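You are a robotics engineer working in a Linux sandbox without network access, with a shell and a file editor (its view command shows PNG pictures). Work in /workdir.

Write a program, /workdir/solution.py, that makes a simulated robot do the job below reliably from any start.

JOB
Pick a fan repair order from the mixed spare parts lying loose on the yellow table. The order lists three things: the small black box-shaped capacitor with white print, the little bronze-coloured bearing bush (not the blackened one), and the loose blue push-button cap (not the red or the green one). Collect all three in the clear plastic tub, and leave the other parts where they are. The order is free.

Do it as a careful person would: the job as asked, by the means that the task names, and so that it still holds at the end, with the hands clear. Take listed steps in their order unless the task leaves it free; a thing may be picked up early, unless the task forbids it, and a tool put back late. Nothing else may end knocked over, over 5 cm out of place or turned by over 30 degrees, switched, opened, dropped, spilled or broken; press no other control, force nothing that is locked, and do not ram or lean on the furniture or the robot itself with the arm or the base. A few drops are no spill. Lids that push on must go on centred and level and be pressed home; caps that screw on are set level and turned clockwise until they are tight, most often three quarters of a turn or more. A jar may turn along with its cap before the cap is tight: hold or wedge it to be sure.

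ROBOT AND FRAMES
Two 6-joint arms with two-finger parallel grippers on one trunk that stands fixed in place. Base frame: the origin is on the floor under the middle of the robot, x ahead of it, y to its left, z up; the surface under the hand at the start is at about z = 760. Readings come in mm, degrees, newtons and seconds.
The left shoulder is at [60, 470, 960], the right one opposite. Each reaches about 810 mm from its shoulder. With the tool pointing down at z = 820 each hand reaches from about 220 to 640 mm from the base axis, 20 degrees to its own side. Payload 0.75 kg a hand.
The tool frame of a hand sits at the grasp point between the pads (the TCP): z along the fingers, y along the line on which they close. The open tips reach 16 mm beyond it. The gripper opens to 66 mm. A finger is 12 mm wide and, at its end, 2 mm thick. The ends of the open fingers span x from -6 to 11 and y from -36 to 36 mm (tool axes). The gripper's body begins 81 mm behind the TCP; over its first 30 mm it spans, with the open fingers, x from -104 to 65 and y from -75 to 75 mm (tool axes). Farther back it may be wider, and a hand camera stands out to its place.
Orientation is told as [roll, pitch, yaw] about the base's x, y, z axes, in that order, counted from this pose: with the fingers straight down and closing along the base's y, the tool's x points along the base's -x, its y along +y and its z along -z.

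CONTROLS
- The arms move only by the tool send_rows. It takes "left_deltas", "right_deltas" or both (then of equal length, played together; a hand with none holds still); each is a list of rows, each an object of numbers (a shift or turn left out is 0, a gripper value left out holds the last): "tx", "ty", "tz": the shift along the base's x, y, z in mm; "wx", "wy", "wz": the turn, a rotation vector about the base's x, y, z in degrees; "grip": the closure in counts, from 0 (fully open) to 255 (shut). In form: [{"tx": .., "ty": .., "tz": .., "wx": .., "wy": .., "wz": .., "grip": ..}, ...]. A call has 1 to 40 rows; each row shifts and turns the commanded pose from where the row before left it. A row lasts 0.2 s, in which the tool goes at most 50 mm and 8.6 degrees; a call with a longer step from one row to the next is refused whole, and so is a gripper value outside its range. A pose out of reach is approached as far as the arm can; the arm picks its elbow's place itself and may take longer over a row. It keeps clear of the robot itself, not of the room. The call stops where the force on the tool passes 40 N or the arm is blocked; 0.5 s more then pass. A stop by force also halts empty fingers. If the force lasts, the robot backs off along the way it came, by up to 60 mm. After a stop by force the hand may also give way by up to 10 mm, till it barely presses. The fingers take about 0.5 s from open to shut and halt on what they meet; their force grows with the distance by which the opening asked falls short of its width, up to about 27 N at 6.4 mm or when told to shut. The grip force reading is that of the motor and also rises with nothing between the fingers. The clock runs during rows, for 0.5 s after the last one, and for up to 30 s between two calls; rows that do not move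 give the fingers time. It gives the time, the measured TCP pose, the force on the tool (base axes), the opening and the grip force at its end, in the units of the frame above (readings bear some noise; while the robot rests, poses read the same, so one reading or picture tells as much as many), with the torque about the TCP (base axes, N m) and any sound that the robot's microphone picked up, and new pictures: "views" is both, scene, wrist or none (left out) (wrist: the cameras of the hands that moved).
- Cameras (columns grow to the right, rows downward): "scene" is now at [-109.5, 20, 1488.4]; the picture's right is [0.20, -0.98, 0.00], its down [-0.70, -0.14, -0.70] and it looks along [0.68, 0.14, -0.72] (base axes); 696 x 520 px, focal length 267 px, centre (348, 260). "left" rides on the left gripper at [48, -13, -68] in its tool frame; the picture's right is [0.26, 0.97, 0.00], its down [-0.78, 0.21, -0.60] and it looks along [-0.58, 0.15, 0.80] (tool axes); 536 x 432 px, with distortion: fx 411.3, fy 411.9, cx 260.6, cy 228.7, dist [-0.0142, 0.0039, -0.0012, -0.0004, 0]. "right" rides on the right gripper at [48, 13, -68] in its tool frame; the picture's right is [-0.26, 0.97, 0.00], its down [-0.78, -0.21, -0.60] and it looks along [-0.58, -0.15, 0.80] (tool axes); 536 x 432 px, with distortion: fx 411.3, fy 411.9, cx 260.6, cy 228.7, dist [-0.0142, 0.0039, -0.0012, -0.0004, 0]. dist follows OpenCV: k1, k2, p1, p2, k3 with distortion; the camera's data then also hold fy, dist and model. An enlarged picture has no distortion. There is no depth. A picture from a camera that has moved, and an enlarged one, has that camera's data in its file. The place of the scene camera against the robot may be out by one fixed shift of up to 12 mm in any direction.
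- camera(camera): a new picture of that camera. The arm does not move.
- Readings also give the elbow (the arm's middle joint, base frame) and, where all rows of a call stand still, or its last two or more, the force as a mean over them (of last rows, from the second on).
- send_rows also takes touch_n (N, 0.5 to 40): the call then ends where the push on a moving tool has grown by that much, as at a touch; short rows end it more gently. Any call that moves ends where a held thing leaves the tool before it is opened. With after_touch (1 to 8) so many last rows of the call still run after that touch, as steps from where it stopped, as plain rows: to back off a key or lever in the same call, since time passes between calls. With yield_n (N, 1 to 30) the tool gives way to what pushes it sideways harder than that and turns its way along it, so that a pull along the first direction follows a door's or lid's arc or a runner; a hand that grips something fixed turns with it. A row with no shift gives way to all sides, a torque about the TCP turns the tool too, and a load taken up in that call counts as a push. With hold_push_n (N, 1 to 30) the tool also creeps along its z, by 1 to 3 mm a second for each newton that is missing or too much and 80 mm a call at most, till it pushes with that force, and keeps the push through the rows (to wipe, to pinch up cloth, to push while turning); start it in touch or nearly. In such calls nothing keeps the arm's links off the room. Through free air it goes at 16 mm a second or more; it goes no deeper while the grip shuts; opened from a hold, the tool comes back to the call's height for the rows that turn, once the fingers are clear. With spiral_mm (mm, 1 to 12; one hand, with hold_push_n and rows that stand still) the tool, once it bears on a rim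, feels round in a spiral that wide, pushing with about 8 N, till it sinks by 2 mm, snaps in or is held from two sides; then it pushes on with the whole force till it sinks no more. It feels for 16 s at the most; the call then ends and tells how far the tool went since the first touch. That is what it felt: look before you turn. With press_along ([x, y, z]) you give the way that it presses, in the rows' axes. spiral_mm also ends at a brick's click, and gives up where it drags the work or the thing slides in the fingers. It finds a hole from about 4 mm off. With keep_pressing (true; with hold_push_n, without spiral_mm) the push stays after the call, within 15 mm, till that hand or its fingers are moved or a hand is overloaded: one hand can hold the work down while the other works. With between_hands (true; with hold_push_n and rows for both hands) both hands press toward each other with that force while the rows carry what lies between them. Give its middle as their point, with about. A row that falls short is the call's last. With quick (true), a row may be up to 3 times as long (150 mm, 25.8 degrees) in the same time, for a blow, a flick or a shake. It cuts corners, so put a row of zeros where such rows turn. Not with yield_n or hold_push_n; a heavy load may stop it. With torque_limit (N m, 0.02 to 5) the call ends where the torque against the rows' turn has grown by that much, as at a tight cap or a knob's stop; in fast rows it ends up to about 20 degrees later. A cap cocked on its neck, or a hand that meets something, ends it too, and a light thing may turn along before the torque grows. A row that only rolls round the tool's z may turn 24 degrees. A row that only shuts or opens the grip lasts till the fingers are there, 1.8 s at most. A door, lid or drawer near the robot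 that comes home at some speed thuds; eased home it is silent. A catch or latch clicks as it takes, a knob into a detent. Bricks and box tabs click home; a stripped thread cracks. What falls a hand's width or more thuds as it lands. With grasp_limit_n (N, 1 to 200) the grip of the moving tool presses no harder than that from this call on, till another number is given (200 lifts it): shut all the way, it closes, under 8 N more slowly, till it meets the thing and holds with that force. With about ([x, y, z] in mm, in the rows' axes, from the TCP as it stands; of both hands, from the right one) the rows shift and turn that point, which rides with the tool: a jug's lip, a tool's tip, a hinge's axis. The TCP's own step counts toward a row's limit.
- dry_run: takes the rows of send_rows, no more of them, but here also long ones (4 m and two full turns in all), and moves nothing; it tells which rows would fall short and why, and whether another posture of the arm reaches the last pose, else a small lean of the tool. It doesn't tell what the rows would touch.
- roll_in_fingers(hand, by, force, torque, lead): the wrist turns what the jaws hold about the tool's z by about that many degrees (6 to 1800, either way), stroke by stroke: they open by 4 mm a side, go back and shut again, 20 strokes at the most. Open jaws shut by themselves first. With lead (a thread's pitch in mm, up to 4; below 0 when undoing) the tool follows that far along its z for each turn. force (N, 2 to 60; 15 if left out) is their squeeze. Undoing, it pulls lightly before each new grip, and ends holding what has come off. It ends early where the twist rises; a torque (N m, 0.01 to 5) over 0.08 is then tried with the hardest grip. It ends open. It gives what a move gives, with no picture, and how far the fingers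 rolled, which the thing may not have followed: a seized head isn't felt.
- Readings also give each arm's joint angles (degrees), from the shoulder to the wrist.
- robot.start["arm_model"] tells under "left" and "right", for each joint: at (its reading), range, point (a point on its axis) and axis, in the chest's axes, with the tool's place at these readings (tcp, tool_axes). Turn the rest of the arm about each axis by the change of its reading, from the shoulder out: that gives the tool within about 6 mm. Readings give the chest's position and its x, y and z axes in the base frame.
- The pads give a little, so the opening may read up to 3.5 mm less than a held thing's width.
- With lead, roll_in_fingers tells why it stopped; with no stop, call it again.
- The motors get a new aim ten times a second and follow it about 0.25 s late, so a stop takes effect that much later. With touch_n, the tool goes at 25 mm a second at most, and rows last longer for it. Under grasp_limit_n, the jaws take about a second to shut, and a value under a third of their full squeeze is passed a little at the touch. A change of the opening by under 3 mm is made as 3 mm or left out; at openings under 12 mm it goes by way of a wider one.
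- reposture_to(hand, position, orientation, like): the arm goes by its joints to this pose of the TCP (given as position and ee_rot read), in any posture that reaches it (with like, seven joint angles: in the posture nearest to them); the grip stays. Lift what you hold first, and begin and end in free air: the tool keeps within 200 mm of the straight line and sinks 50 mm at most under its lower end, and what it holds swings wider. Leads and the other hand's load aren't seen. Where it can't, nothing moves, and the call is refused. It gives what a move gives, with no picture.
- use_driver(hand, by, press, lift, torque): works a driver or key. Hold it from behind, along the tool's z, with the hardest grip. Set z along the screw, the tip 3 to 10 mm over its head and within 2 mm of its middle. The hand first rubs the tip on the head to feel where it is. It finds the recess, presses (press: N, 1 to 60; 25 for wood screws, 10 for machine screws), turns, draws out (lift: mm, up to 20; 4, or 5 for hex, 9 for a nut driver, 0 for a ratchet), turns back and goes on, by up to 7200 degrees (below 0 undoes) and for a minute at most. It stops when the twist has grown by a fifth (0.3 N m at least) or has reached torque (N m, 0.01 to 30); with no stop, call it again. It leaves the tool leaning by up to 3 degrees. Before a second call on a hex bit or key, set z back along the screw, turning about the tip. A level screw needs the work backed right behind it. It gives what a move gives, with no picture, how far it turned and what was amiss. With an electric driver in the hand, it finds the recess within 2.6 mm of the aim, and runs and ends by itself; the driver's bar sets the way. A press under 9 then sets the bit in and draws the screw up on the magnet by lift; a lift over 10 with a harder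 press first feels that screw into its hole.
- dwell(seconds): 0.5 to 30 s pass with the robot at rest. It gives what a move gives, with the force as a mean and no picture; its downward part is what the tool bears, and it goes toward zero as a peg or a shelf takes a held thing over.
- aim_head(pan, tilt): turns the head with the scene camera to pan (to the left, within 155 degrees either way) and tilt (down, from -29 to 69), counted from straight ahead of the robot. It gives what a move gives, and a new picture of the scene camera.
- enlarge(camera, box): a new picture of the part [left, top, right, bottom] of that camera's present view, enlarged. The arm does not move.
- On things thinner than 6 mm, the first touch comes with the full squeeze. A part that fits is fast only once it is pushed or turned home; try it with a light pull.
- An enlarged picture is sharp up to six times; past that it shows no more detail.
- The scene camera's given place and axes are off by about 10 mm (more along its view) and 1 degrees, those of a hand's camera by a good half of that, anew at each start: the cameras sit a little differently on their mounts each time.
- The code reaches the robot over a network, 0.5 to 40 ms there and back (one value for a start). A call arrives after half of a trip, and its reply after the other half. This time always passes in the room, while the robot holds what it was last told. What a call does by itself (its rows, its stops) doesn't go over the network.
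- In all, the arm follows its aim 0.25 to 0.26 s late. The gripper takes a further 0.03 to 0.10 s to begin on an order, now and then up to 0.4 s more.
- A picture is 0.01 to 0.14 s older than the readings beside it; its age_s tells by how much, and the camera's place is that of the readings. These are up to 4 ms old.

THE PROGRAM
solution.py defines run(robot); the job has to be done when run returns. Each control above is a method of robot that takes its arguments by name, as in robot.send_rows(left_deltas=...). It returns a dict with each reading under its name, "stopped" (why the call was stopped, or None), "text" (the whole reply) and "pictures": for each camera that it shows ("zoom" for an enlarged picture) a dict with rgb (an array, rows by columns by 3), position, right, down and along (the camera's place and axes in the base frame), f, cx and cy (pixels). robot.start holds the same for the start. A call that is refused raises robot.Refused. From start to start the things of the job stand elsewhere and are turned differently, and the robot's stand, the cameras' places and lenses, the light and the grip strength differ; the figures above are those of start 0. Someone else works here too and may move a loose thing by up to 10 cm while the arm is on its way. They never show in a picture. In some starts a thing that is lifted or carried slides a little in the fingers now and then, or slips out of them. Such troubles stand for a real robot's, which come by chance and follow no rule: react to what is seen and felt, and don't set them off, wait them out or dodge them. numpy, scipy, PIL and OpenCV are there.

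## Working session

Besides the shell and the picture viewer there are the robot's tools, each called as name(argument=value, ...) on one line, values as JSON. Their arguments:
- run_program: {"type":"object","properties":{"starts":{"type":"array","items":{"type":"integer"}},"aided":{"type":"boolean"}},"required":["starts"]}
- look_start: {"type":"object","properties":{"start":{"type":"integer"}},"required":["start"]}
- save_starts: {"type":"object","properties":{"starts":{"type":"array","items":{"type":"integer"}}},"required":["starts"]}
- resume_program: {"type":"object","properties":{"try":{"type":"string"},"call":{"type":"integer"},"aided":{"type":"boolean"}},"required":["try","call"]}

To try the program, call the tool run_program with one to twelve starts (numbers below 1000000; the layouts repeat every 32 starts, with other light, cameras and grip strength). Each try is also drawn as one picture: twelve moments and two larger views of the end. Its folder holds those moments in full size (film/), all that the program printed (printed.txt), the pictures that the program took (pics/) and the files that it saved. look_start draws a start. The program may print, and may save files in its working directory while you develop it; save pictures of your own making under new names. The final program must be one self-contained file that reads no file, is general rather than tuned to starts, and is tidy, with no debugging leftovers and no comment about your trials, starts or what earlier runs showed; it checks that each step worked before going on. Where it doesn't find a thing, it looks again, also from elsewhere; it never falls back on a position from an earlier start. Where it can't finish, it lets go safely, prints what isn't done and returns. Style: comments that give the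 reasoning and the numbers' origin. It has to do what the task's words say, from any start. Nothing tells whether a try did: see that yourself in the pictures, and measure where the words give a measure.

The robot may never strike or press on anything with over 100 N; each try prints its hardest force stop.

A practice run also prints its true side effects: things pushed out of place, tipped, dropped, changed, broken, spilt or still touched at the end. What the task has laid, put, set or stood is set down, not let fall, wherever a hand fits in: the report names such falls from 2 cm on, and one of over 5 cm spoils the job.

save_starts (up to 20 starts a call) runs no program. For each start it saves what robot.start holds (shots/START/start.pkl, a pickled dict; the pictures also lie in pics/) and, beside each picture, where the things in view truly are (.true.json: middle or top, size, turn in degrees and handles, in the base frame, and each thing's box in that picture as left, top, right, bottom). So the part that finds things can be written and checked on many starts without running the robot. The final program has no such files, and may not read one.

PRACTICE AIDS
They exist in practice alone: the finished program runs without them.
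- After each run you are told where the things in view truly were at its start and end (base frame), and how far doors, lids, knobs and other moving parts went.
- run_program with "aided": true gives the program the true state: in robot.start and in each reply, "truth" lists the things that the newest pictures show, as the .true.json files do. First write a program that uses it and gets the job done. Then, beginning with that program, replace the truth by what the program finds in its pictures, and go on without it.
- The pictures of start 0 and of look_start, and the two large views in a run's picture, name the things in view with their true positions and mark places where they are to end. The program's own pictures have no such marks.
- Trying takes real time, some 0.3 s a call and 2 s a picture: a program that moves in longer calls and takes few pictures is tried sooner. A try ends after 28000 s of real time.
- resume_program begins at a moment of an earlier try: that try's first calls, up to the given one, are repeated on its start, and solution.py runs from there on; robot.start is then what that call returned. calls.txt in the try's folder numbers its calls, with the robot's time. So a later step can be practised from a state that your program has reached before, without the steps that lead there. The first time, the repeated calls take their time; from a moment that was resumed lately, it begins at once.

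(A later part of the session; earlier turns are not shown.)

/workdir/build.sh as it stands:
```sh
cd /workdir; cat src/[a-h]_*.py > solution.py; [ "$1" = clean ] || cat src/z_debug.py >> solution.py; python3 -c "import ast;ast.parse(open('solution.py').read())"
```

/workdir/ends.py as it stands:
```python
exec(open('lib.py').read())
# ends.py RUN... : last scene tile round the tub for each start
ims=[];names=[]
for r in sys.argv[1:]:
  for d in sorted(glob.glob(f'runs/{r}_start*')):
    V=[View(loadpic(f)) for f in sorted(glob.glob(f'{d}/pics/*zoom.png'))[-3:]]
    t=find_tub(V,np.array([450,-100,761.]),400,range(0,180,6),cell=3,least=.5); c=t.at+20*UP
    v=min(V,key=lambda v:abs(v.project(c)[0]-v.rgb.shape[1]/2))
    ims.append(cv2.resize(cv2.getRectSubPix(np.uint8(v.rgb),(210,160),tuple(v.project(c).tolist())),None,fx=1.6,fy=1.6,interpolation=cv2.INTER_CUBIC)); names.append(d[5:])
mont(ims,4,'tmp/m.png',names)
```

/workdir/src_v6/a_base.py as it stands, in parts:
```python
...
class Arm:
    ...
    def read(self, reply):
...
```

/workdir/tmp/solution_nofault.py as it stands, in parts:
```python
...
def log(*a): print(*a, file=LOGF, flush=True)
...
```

View /workdir/tmp/m.png

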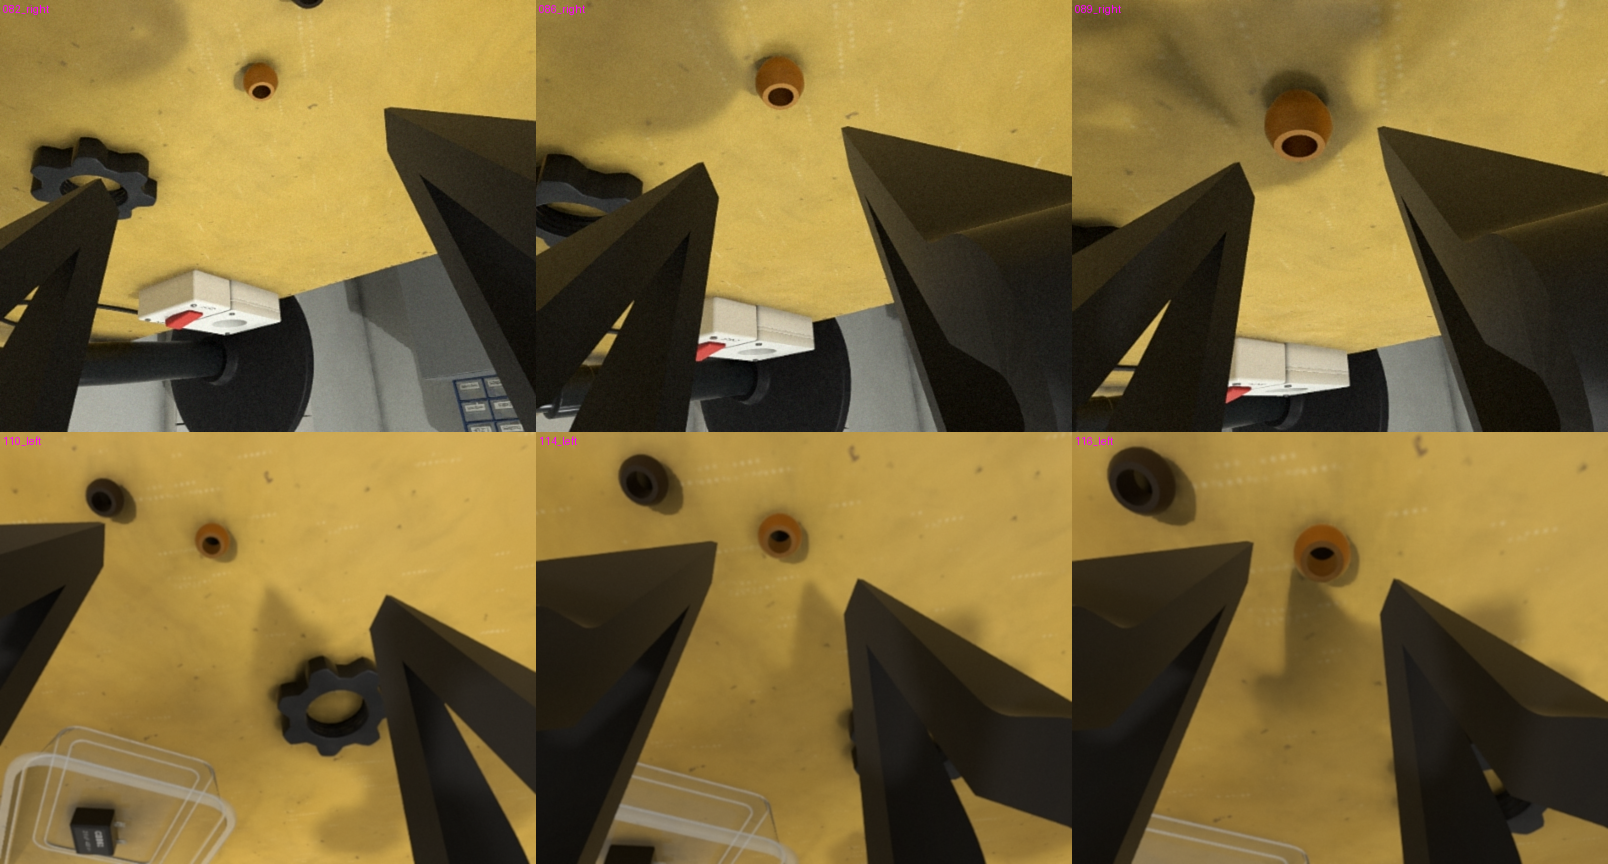

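```bash
cd /workdir && cp solution.py final_clean.py && rm -rf src_v7 && cp -r src src_v7 && sh build.sh
```

```text
(no output)
```

run_program(starts=[443], aided=true)

```text
start 443: the program ran to its end; ended at 223 s after 239 calls; force stops 0; side effects: none; picture: runs/030_start443/film.png
truly, at the start (base frame, mm): run capacitor middle [359.0, -424.0, 767.0], turned -94.0 degrees; parts tub middle [475.0, -75.0, 780.0], turned -150.0 degrees; bronze bearing bush middle [364.0, 104.0, 765.0], turned 133.0 degrees; spare key cap middle [329.0, -176.0, 769.0], turned 18.0 degrees; blackened worn bush middle [325.0, 80.0, 765.0], turned -90.0 degrees; spare key cap middle [445.0, -340.0, 769.0], turned -90.0 degrees; guard nut middle [480.0, 100.0, 766.0], turned -90.0 degrees; spare key cap middle [305.0, -220.0, 769.0], turned -90.0 degrees; spinner knob middle [440.0, -450.0, 773.0], turned -90.0 degrees; left table drawer middle [440.0, 65.0, 658.0], slid to 0.0 (shut 0.0, open 340.0); right table drawer middle [440.0, -480.0, 658.0], slid to 0.0 (shut 0.0, open 340.0)
truly, at the end (base frame, mm): run capacitor middle [483.0, -87.0, 771.0], turned -38.0 degrees; parts tub middle [478.0, -72.0, 780.0], turned -150.0 degrees; bronze bearing bush middle [436.0, -58.0, 769.0], turned 124.0 degrees; spare key cap middle [468.0, -25.0, 773.0], turned 39.0 degrees; spinner knob middle [440.0, -450.0, 773.0], turned -90.0 degrees; spare key cap middle [445.0, -340.0, 769.0], turned -90.0 degrees; spare key cap middle [305.0, -220.0, 769.0], turned -90.0 degrees; socket switch middle [595.0, 272.0, 794.0], turned to -12.0 degrees (shut -12.0, open 12.0); right table drawer middle [440.0, -480.0, 658.0], slid to 0.0 (shut 0.0, open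 340.0); blackened worn bush middle [325.0, 80.0, 765.0], turned -90.0 degrees; guard nut middle [480.0, 100.0, 766.0], turned -90.0 degrees
truly, parts that move: left table drawer slides from 0 (shut) to 340 (open) mm: 0 at the start, 0 to 0 on the way, 0 at the end; right table drawer slides from 0 (shut) to 340 (open) mm: 0 at the start, 0 to 0 on the way, 0 at the end; socket switch turns from -12 (shut) to 12 (open) degrees: -12 at the start, -12 to -12 on the way, -12 at the end; ring clasp turns from 0 (shut) to 70 (open) degrees: 50 at the start, 50 to 50 on the way, 50 at the end; motor shaft turns from 0 (shut) to 360 (open) degrees: 0 at the start, 0 to 0 on the way, 0 at the end
Looking again: stopped in row 5 (right hand): the held thing left the tool; the commanded pose is now the measured one
Looking again: the fingers did not come down on the table beside the bronze bush
All three parts are in the tub.
```

```bash
cd /workdir && sh build.sh clean && md5sum solution.py final_clean.py && awk '/== pick bronze/{f=1} f{print; n++} n>34{exit}' runs/030_start443/log.txt | cut -c1-200
```

```text
660e472309ba66c377a6fc7170fa0a48  solution.py
660e472309ba66c377a6fc7170fa0a48  final_clean.py
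== pick bronze bush
  plan left c38 at [451.  -42.2 761. ] yaw -53 lean 25 open 22 room 8.2 loose 10.7
  plan right c13 at [426.2 -47.3 761. ] yaw 24 lean 5 open 22 room 9.0 loose 11.6
  plan left c0 at [351.9 115.7 761. ] yaw -50 lean 0 open 33 room 11.7 loose 50.0
  plan right c13 at [353.2 118.2 761. ] yaw 63 lean 30 open 33 room 12.4 loose 50.0
 r go [327.3  30.7 886. ] 63.5 30 -> None [325.8  28.2 884.4] err [-1.5 -2.5 -1.6] w66.0 sq0.1 F [ -8.1 -14.7   0.8] yaw 64 lean 30 q [62. 27. 88.  2. 35. -3.]
 r go [341.   58.1 851. ] 63.5 30 -> None [340.7  58.9 849. ] err [-0.3  0.7 -2. ] w66.0 sq0.0 F [ -8.8 -18.3   1.6] yaw 64 lean 30 q [62. 36. 80.  2. 35. -3.]
   #25 ['bronze  [366.7 113.1] y0 m0.89', 'guard n [482.7 103. ] y0 m0.86']
  plan right c15 at [353.2 118.3 761. ] yaw 63 lean 30 open 33 room 12.4 loose 50.0
      . [341.8  61.1 849.5] w34.1 F [-3.2 -8.3  1.5] lead [ 0.  -0.7 -0.2 -0.1 -0.1  0.1]
 r open_to 33.0 -> None [341.8  61.1 849.5] err  w34.1 sq0.1 F [-3.2 -8.3  1.5] yaw 64 lean 30 q [62. 36. 79.  2. 34. -3.]
 r go [356.2  92.1 816. ] 63.5 30 -> None [357.3  90.8 812.3] err [ 1.1 -1.3 -3.7] w34.1 sq0.1 F [-11.2 -22.1   1.4] yaw 63 lean 30 q [62. 46. 68.  1. 36. -2.]
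   rec #26 ['blacken [313.   91.3] y0 m0.80', 'tub [460. -61.] y35 m0.34']
   #27 ['bronze  [366.3 110.5] y0 m0.87']
 r go [367.6 113.1 782. ] 63.5 30 -> None [367.7 111.1 778.3] err [ 0.1 -2.1 -3.7] w34.1 sq0.0 F [-11.9 -24.7   2.5] yaw 63 lean 30 q [62. 54. 59.  1. 37. -2.]
   #28 ['bronze  [366.3 110. ] y0 m0.83']
      . [368.9 115.9 782.9] w34.1 F [-3.9 -7.4  0.9] lead [ 0.2 -1.5 -0.4 -0.1 -0.5  0.2]
      . [367.1 112.1 780.6] w34.1 F [ -7.  -13.8   0.7] lead [ 0.2 -1.3 -0.5 -0.   0.2  0. ]
 r align [367.6 112.6 761. ] -> None [367.1 112.1 780.6] err [-0.5 -0.4 19.6] w34.1 sq0.1 F [ -7.  -13.8   0.7] yaw 64 lean 29 q [62. 54. 58.  1. 38. -3.]
      . [366.5 111.7 774.9] w34.1 F [ -6.5 -14.2   4.6] lead [ 0.1 -0.6 -0.4  0.1 -0.4 -0.2]
      . [367.2 113.  771.6] w34.1 F [-0.4 -1.3  5.3] lead [ 0.1 -0.4 -0.5  0.   0.2 -0.2]
      . [366.8 112.5 769.6] w34.1 F [-12.  -21.6   8.2] lead [ 0.1 -0.2 -0.4  0.  -0.6 -0.2]
      . [366.8 112.8 769.6] w34.1 F [-13.2 -24.6  10.5] lead [ 0.1  0.  -0.5 -0.1 -0.7 -0. ]
      . [367.9 114.1 770.8] w34.1 F [ -9.6 -17.2   0.1] lead [ 0.1 -1.5 -0.2 -0.1 -0.6  0. ]
 r lower [367.6 112.6 747. ] -> True [367.9 114.1 770.8] err [ 0.3  1.6 23.8] w34.1 sq0.1 F [ -9.6 -17.2   0.1] yaw 64 lean 30 q [62. 56. 58.  1. 37. -3.]
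!! TROUBLE pick the fingers did not come down on the table beside the bronze bush
== make_way
 r go [367.9 114.1 819. ] 63.5 29.8 -> None [368.  113.7 819.4] err [ 0.1 -0.4  0.4] w34.1 sq0.0 F [ -1.   -2.4 -10.1] yaw 64 lean 30 q [62. 51. 57.  1. 42. -2.]
 r go [356.6 -40.4 931. ] 63.5 25 -> None [356.7 -41.  932.4] err [ 0.1 -0.6  1.4] w34.1 sq0.0 F [11.1 16.6 -0.7] yaw 63 lean 25 q [ 54.  18.  91.   6.  46. -13.]
 r go [ 330. -400.  990.] 0 0 -> None [ 330.3 -399.7  992.2] err [0.3 0.3 2.2] w34.1 sq0.0 F [ 2.3  1.4 -6.8] yaw 0 lean 1 q [ 15. -14. 115.  -0.  78.  14.]
 r jump [ 330. -400.  990.] -> None [ 330.1 -400.2  990.2] err [ 0.1 -0.2  0.2] w34.1 sq0.1 F [-0.9  0.7  3.9] yaw 0 lean 0 q [ 14. -13. 115.   0.  79.  14.]
      . [ 330.  -400.2  989.8] w66.0 F [0.  0.1 3.6] lead [ 0.   0.  -0.   0.   0.   0.1]
 r open_to 66 -> None [ 330.  -400.2  989.8] err  w66.0 sq0.1 F [0.  0.1 3.6] yaw 0 lean 0 q [ 14. -13. 115.   0.  78.  14.]
== survey
   rec #31 ['capacit [467.7 -81.6] y144 m1.05', 'blue ca [ 316.3 -165.9] y0 m0.98', 'guard n [468.2 112.3] y0 m0.95', 'knob [ 422.7 -434.2] y0 m0.91', 'green c [ 429.8 -326.9] y0 m0.91', 'red cap [ 29
```

```bash
cd /workdir && python3 - <<'EOF'
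import glob,re,numpy as np
R=[];T=0
for f in glob.glob('runs/*/log.txt'):
    s=open(f).read(); T+=s.count('TROUBLE pick the fingers did not come down')
    if 'TROUBLE pick the fingers did not come down' in s: print(f, s.count('TROUBLE pick the fingers did not come down'))
    for m in re.finditer(r'STAT touch .*? z (\S+) lean (\S+)',s): R.append((float(m[2]),float(m[1])-761))
R=np.array(R); print(len(R),'touches, rejected',T)
for a,b in ((-5,4),(4,17),(17,27),(27,50)):
    z=R[(R[:,0]>=a)&(R[:,0]<b),1]
    if len(z): print(f'lean {a}..{b}: n {len(z)} mean {z.mean():.1f} sd {z.std():.1f} max {z.max():.1f}')
EOF
grep -l "did not come down on the table" runs/*/printed.txt
```

```text
runs/011_start40/log.txt 1
runs/018_start123/log.txt 1
runs/023_start324/log.txt 1
runs/030_start443/log.txt 1
294 touches, rejected 4
lean -5..4: n 206 mean 0.0 sd 1.2 max 4.2
lean 4..17: n 47 mean 0.4 sd 1.4 max 3.4
lean 17..27: n 20 mean 1.6 sd 1.9 max 5.5
lean 27..50: n 21 mean 2.4 sd 2.0 max 6.3
runs/011_start40/printed.txt
runs/018_start123/printed.txt
runs/022_start324/printed.txt
runs/023_start324/printed.txt
runs/029_start443/printed.txt
runs/030_start443/printed.txt
```

run_program(starts=[7001,7002,7003,7004])

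```text
start 7001: the program ran to its end; ended at 183 s after 196 calls; force stops 0; side effects: none; picture: runs/031_start7001/film.png
truly, at the start (base frame, mm): run capacitor middle [375.0, -337.0, 767.0], turned -74.0 degrees; parts tub middle [467.0, -69.0, 780.0], turned 16.0 degrees; bronze bearing bush middle [262.0, 51.0, 765.0], turned -134.0 degrees; spare key cap middle [378.0, -186.0, 769.0], turned 26.0 degrees; blackened worn bush middle [325.0, 80.0, 765.0], turned -90.0 degrees; guard nut middle [480.0, 100.0, 766.0], turned -90.0 degrees; spare key cap middle [445.0, -340.0, 769.0], turned -90.0 degrees; spinner knob middle [440.0, -450.0, 773.0], turned -90.0 degrees; spare key cap middle [305.0, -220.0, 769.0], turned -90.0 degrees; left table drawer middle [440.0, 65.0, 658.0], slid to 0.0 (shut 0.0, open 340.0); socket switch middle [595.0, 272.0, 794.0], turned to -12.0 degrees (shut -12.0, open 12.0); right table drawer middle [440.0, -480.0, 658.0], slid to 0.0 (shut 0.0, open 340.0)
truly, at the end (base frame, mm): run capacitor middle [472.0, -84.0, 771.0], turned -72.0 degrees; parts tub middle [472.0, -70.0, 780.0], turned 16.0 degrees; bronze bearing bush middle [473.0, -33.0, 769.0], turned -128.0 degrees; spare key cap middle [445.0, -45.0, 773.0], turned 11.0 degrees; spinner knob middle [440.0, -450.0, 773.0], turned -90.0 degrees; spare key cap middle [445.0, -340.0, 769.0], turned -90.0 degrees; spare key cap middle [305.0, -220.0, 769.0], turned -90.0 degrees; socket switch middle [595.0, 272.0, 794.0], turned to -12.0 degrees (shut -12.0, open 12.0); right table drawer middle [440.0, -480.0, 658.0], slid to 0.0 (shut 0.0, open 340.0); blackened worn bush middle [325.0, 80.0, 765.0], turned -90.0 degrees;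 guard nut middle [480.0, 100.0, 766.0], turned -90.0 degrees
truly, parts that move: left table drawer slides from 0 (shut) to 340 (open) mm: 0 at the start, 0 to 0 on the way, 0 at the end; socket switch turns from -12 (shut) to 12 (open) degrees: -12 at the start, -12 to -12 on the way, -12 at the end; right table drawer slides from 0 (shut) to 340 (open) mm: 0 at the start, 0 to 0 on the way, 0 at the end; ring clasp turns from 0 (shut) to 70 (open) degrees: 50 at the start, 50 to 50 on the way, 50 at the end; tilt knob turns from -180 (shut) to 90 (open) degrees: -0 at the start, -0 to -0 on the way, -0 at the end; motor shaft turns from 0 (shut) to 360 (open) degrees: 0 at the start, 0 to 0 on the way, 0 at the end
All three parts are in the tub.

start 7002: the program ran to its end; ended at 180 s after 185 calls; force stops 0; side effects: none; picture: runs/031_start7002/film.png
truly, at the start (base frame, mm): run capacitor middle [372.0, -357.0, 767.0], turned 93.0 degrees; parts tub middle [479.0, -47.0, 780.0], turned 1.0 degrees; bronze bearing bush middle [278.0, 53.0, 765.0], turned 161.0 degrees; spare key cap middle [260.0, -109.0, 769.0], turned -134.0 degrees; blackened worn bush middle [325.0, 80.0, 765.0], turned -90.0 degrees; spare key cap middle [445.0, -340.0, 769.0], turned -90.0 degrees; spinner knob middle [440.0, -450.0, 773.0], turned -90.0 degrees; guard nut middle [480.0, 100.0, 766.0], turned -90.0 degrees; left table drawer middle [440.0, 65.0, 658.0], slid to 0.0 (shut 0.0, open 340.0); right table drawer middle [440.0, -480.0, 658.0], slid to 0.0 (shut 0.0, open 340.0)
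truly, at the end (base frame, mm): run capacitor middle [468.0, -63.0, 771.0], turned 111.0 degrees; parts tub middle [483.0, -43.0, 780.0], turned 1.0 degrees; bronze bearing bush middle [484.0, -1.0, 769.0], turned 168.0 degrees; spare key cap middle [487.0, -30.0, 773.0], turned -124.0 degrees; spinner knob middle [440.0, -450.0, 773.0], turned -90.0 degrees; spare key cap middle [445.0, -340.0, 769.0], turned -90.0 degrees; spare key cap middle [305.0, -220.0, 769.0], turned -90.0 degrees; socket switch middle [594.0, 272.0, 794.0], turned to -12.0 degrees (shut -12.0, open 12.0); right table drawer middle [440.0, -480.0, 658.0], slid to 0.0 (shut 0.0, open 340.0); blackened worn bush middle [325.0, 80.0, 765.0], turned -90.0 degrees; guard nut middle [480.0, 100.0, 766.0], turned -90.0 degrees
truly, parts that move: left table drawer slides from 0 (shut) to 340 (open) mm: 0 at the start, 0 to 0 on the way, 0 at the end; right table drawer slides from 0 (shut) to 340 (open) mm: 0 at the start, 0 to 0 on the way, 0 at the end; socket switch turns from -12 (shut) to 12 (open) degrees: -12 at the start, -12 to -12 on the way, -12 at the end; ring clasp turns from 0 (shut) to 70 (open) degrees: 50 at the start, 50 to 50 on the way, 50 at the end; motor shaft turns from 0 (shut) to 360 (open) degrees: 0 at the start, 0 to 0 on the way, 0 at the end
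All three parts are in the tub.

start 7003: the program ran to its end; ended at 247 s after 268 calls; force stops 0; side effects: none; picture: runs/031_start7003/film.png
truly, at the start (base frame, mm): run capacitor middle [359.0, -424.0, 767.0], turned -94.0 degrees; parts tub middle [475.0, -75.0, 780.0], turned -150.0 degrees; bronze bearing bush middle [364.0, 104.0, 765.0], turned 133.0 degrees; spare key cap middle [329.0, -176.0, 769.0], turned 18.0 degrees; blackened worn bush middle [325.0, 80.0, 765.0], turned -90.0 degrees; spare key cap middle [445.0, -340.0, 769.0], turned -90.0 degrees; spinner knob middle [440.0, -450.0, 773.0], turned -90.0 degrees; guard nut middle [480.0, 100.0, 766.0], turned -90.0 degrees; spare key cap middle [305.0, -220.0, 769.0], turned -90.0 degrees; left table drawer middle [440.0, 65.0, 658.0], slid to 0.0 (shut 0.0, open 340.0); right table drawer middle [440.0, -480.0, 658.0], slid to 0.0 (shut 0.0, open 340.0); microfibre towel middle [793.0, -377.0, 773.0], its own corners [[826.0, -392.0, 763.0], [602.0, -429.0, 764.0], [824.0, -308.0, 790.0], [979.0, -346.0, 774.0]], 56% lying open; motor shaft middle [862.0, -270.0, 889.0], turned to 0.0 degrees (shut 0.0, open 360.0); screwdriver middle [859.0, -378.0, 784.0], turned -92.0 degrees
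truly, at the end (base frame, mm): run capacitor middle [482.0, -90.0, 771.0], turned -45.0 degrees; parts tub middle [477.0, -73.0, 780.0], turned -150.0 degrees; bronze bearing bush middle [448.0, -63.0, 769.0], turned 129.0 degrees; spare key cap middle [472.0, -38.0, 773.0], turned 38.0 degrees; spinner knob middle [440.0, -450.0, 773.0], turned -90.0 degrees; spare key cap middle [445.0, -340.0, 769.0], turned -90.0 degrees; spare key cap middle [305.0, -220.0, 769.0], turned -90.0 degrees; socket switch middle [595.0, 272.0, 794.0], turned to -12.0 degrees (shut -12.0, open 12.0); right table drawer middle [440.0, -480.0, 658.0], slid to 0.0 (shut 0.0, open 340.0); blackened worn bush middle [325.0, 80.0, 765.0], turned -90.0 degrees; guard nut middle [480.0, 100.0, 766.0], turned -90.0 degrees
truly, parts that move: left table drawer slides from 0 (shut) to 340 (open) mm: 0 at the start, 0 to 0 on the way, 0 at the end; right table drawer slides from 0 (shut) to 340 (open) mm: 0 at the start, 0 to 0 on the way, 0 at the end; motor shaft turns from 0 (shut) to 360 (open) degrees: 0 at the start, 0 to 0 on the way, 0 at the end; socket switch turns from -12 (shut) to 12 (open) degrees: -12 at the start, -12 to -12 on the way, -12 at the end; ring clasp turns from 0 (shut) to 70 (open) degrees: 50 at the start, 50 to 50 on the way, 50 at the end
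Looking again: the fingers did not come down on the table beside the bronze bush
All three parts are in the tub.

start 7004: the program ran to its end; ended at 286 s after 289 calls; force stops 0; side effects: none; picture: runs/031_start7004/film.png
truly, at the start (base frame, mm): run capacitor middle [406.0, -47.0, 767.0], turned -141.0 degrees; parts tub middle [523.0, -59.0, 780.0], turned -1.0 degrees; bronze bearing bush middle [469.0, 142.0, 765.0], turned 9.0 degrees; spare key cap middle [466.0, 92.0, 769.0], turned -110.0 degrees; spare key cap middle [355.0, -70.0, 769.0], turned -90.0 degrees; spare key cap middle [495.0, -190.0, 769.0], turned -90.0 degrees; blackened worn bush middle [375.0, 230.0, 765.0], turned -90.0 degrees; spinner knob middle [490.0, -300.0, 773.0], turned -90.0 degrees; guard nut middle [530.0, 250.0, 766.0], turned -90.0 degrees; right table drawer middle [490.0, -330.0, 658.0], slid to 0.0 (shut 0.0, open 340.0)
truly, at the end (base frame, mm): run capacitor middle [525.0, -76.0, 771.0], turned 129.0 degrees; parts tub middle [526.0, -55.0, 780.0], turned -2.0 degrees; bronze bearing bush middle [535.0, -6.0, 769.0], turned -12.0 degrees; spare key cap middle [534.0, -22.0, 773.0], turned -115.0 degrees; blackened worn bush middle [375.0, 230.0, 765.0], turned -90.0 degrees; spinner knob middle [490.0, -300.0, 773.0], turned -90.0 degrees; guard nut middle [530.0, 250.0, 766.0], turned -90.0 degrees; spare key cap middle [495.0, -190.0, 769.0], turned -90.0 degrees; socket switch middle [644.0, 422.0, 794.0], turned to -12.0 degrees (shut -12.0, open 12.0); right table drawer middle [490.0, -330.0, 658.0], slid to 0.0 (shut 0.0, open 340.0); spare key cap middle [355.0, -70.0, 769.0], turned -90.0 degrees; left table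 drawer middle [490.0, 215.0, 658.0], slid to 0.0 (shut 0.0, open 340.0); ring clasp middle [685.0, -505.0, 764.0], turned to 50.0 degrees (shut 0.0, open 70.0)
truly, parts that move: right table drawer slides from 0 (shut) to 340 (open) mm: 0 at the start, 0 to 0 on the way, 0 at the end; socket switch turns from -12 (shut) to 12 (open) degrees: -12 at the start, -12 to -12 on the way, -12 at the end; left table drawer slides from 0 (shut) to 340 (open) mm: 0 at the start, 0 to 0 on the way, 0 at the end; ring clasp turns from 0 (shut) to 70 (open) degrees: 50 at the start, 50 to 50 on the way, 50 at the end; motor shaft turns from 0 (shut) to 360 (open) degrees: 0 at the start, 0 to 0 on the way, 0 at the end; tilt knob turns from -180 (shut) to 90 (open) degrees: -0 at the start, -0 to -0 on the way, -0 at the end; high speed button slides from 0 (shut) to 7 (open) mm: -0 at the start, -0 to -0 on the way, -0 at the end; fan motor turns from -15 (shut) to 23 (open) degrees: 20.2 at the start, 20.2 to 20.2 on the way, 20.2 at the end
All three parts are in the tub.
```

```bash
cd /workdir && python3 ends.py 031; md5sum solution.py final_clean.py; cat runs/027_*/printed.txt runs/028_*/printed.txt runs/029_*/printed.txt runs/031_*/printed.txt | sed 's/row [0-9]*/row N/' | sort | uniq -c
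```

```text
660e472309ba66c377a6fc7170fa0a48  solution.py
660e472309ba66c377a6fc7170fa0a48  final_clean.py
     36 All three parts are in the tub.
      4 Looking again: stopped in row N (right hand): the held thing left the tool; the commanded pose is now the measured one
      4 Looking again: the blue cap is not where it was
      2 Looking again: the bronze bush is not where it was
      4 Looking again: the capacitor is not where it was
      2 Looking again: the fingers did not come down on the table beside the bronze bush
      2 Looking again: the tub is not where it was
```

View /workdir/tmp/m.png

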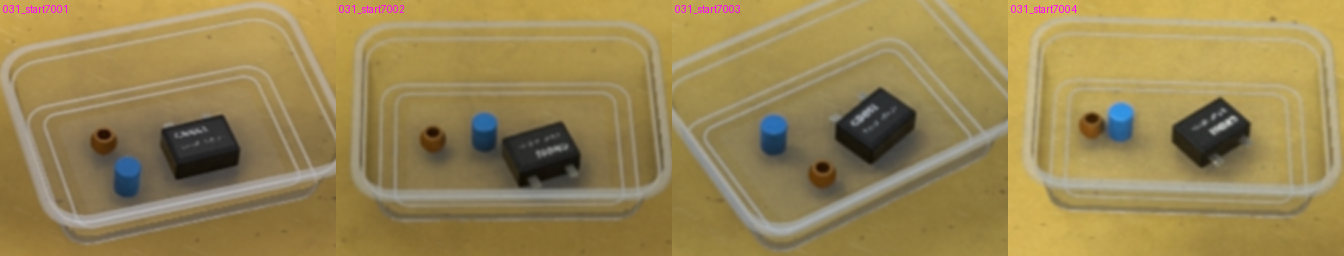

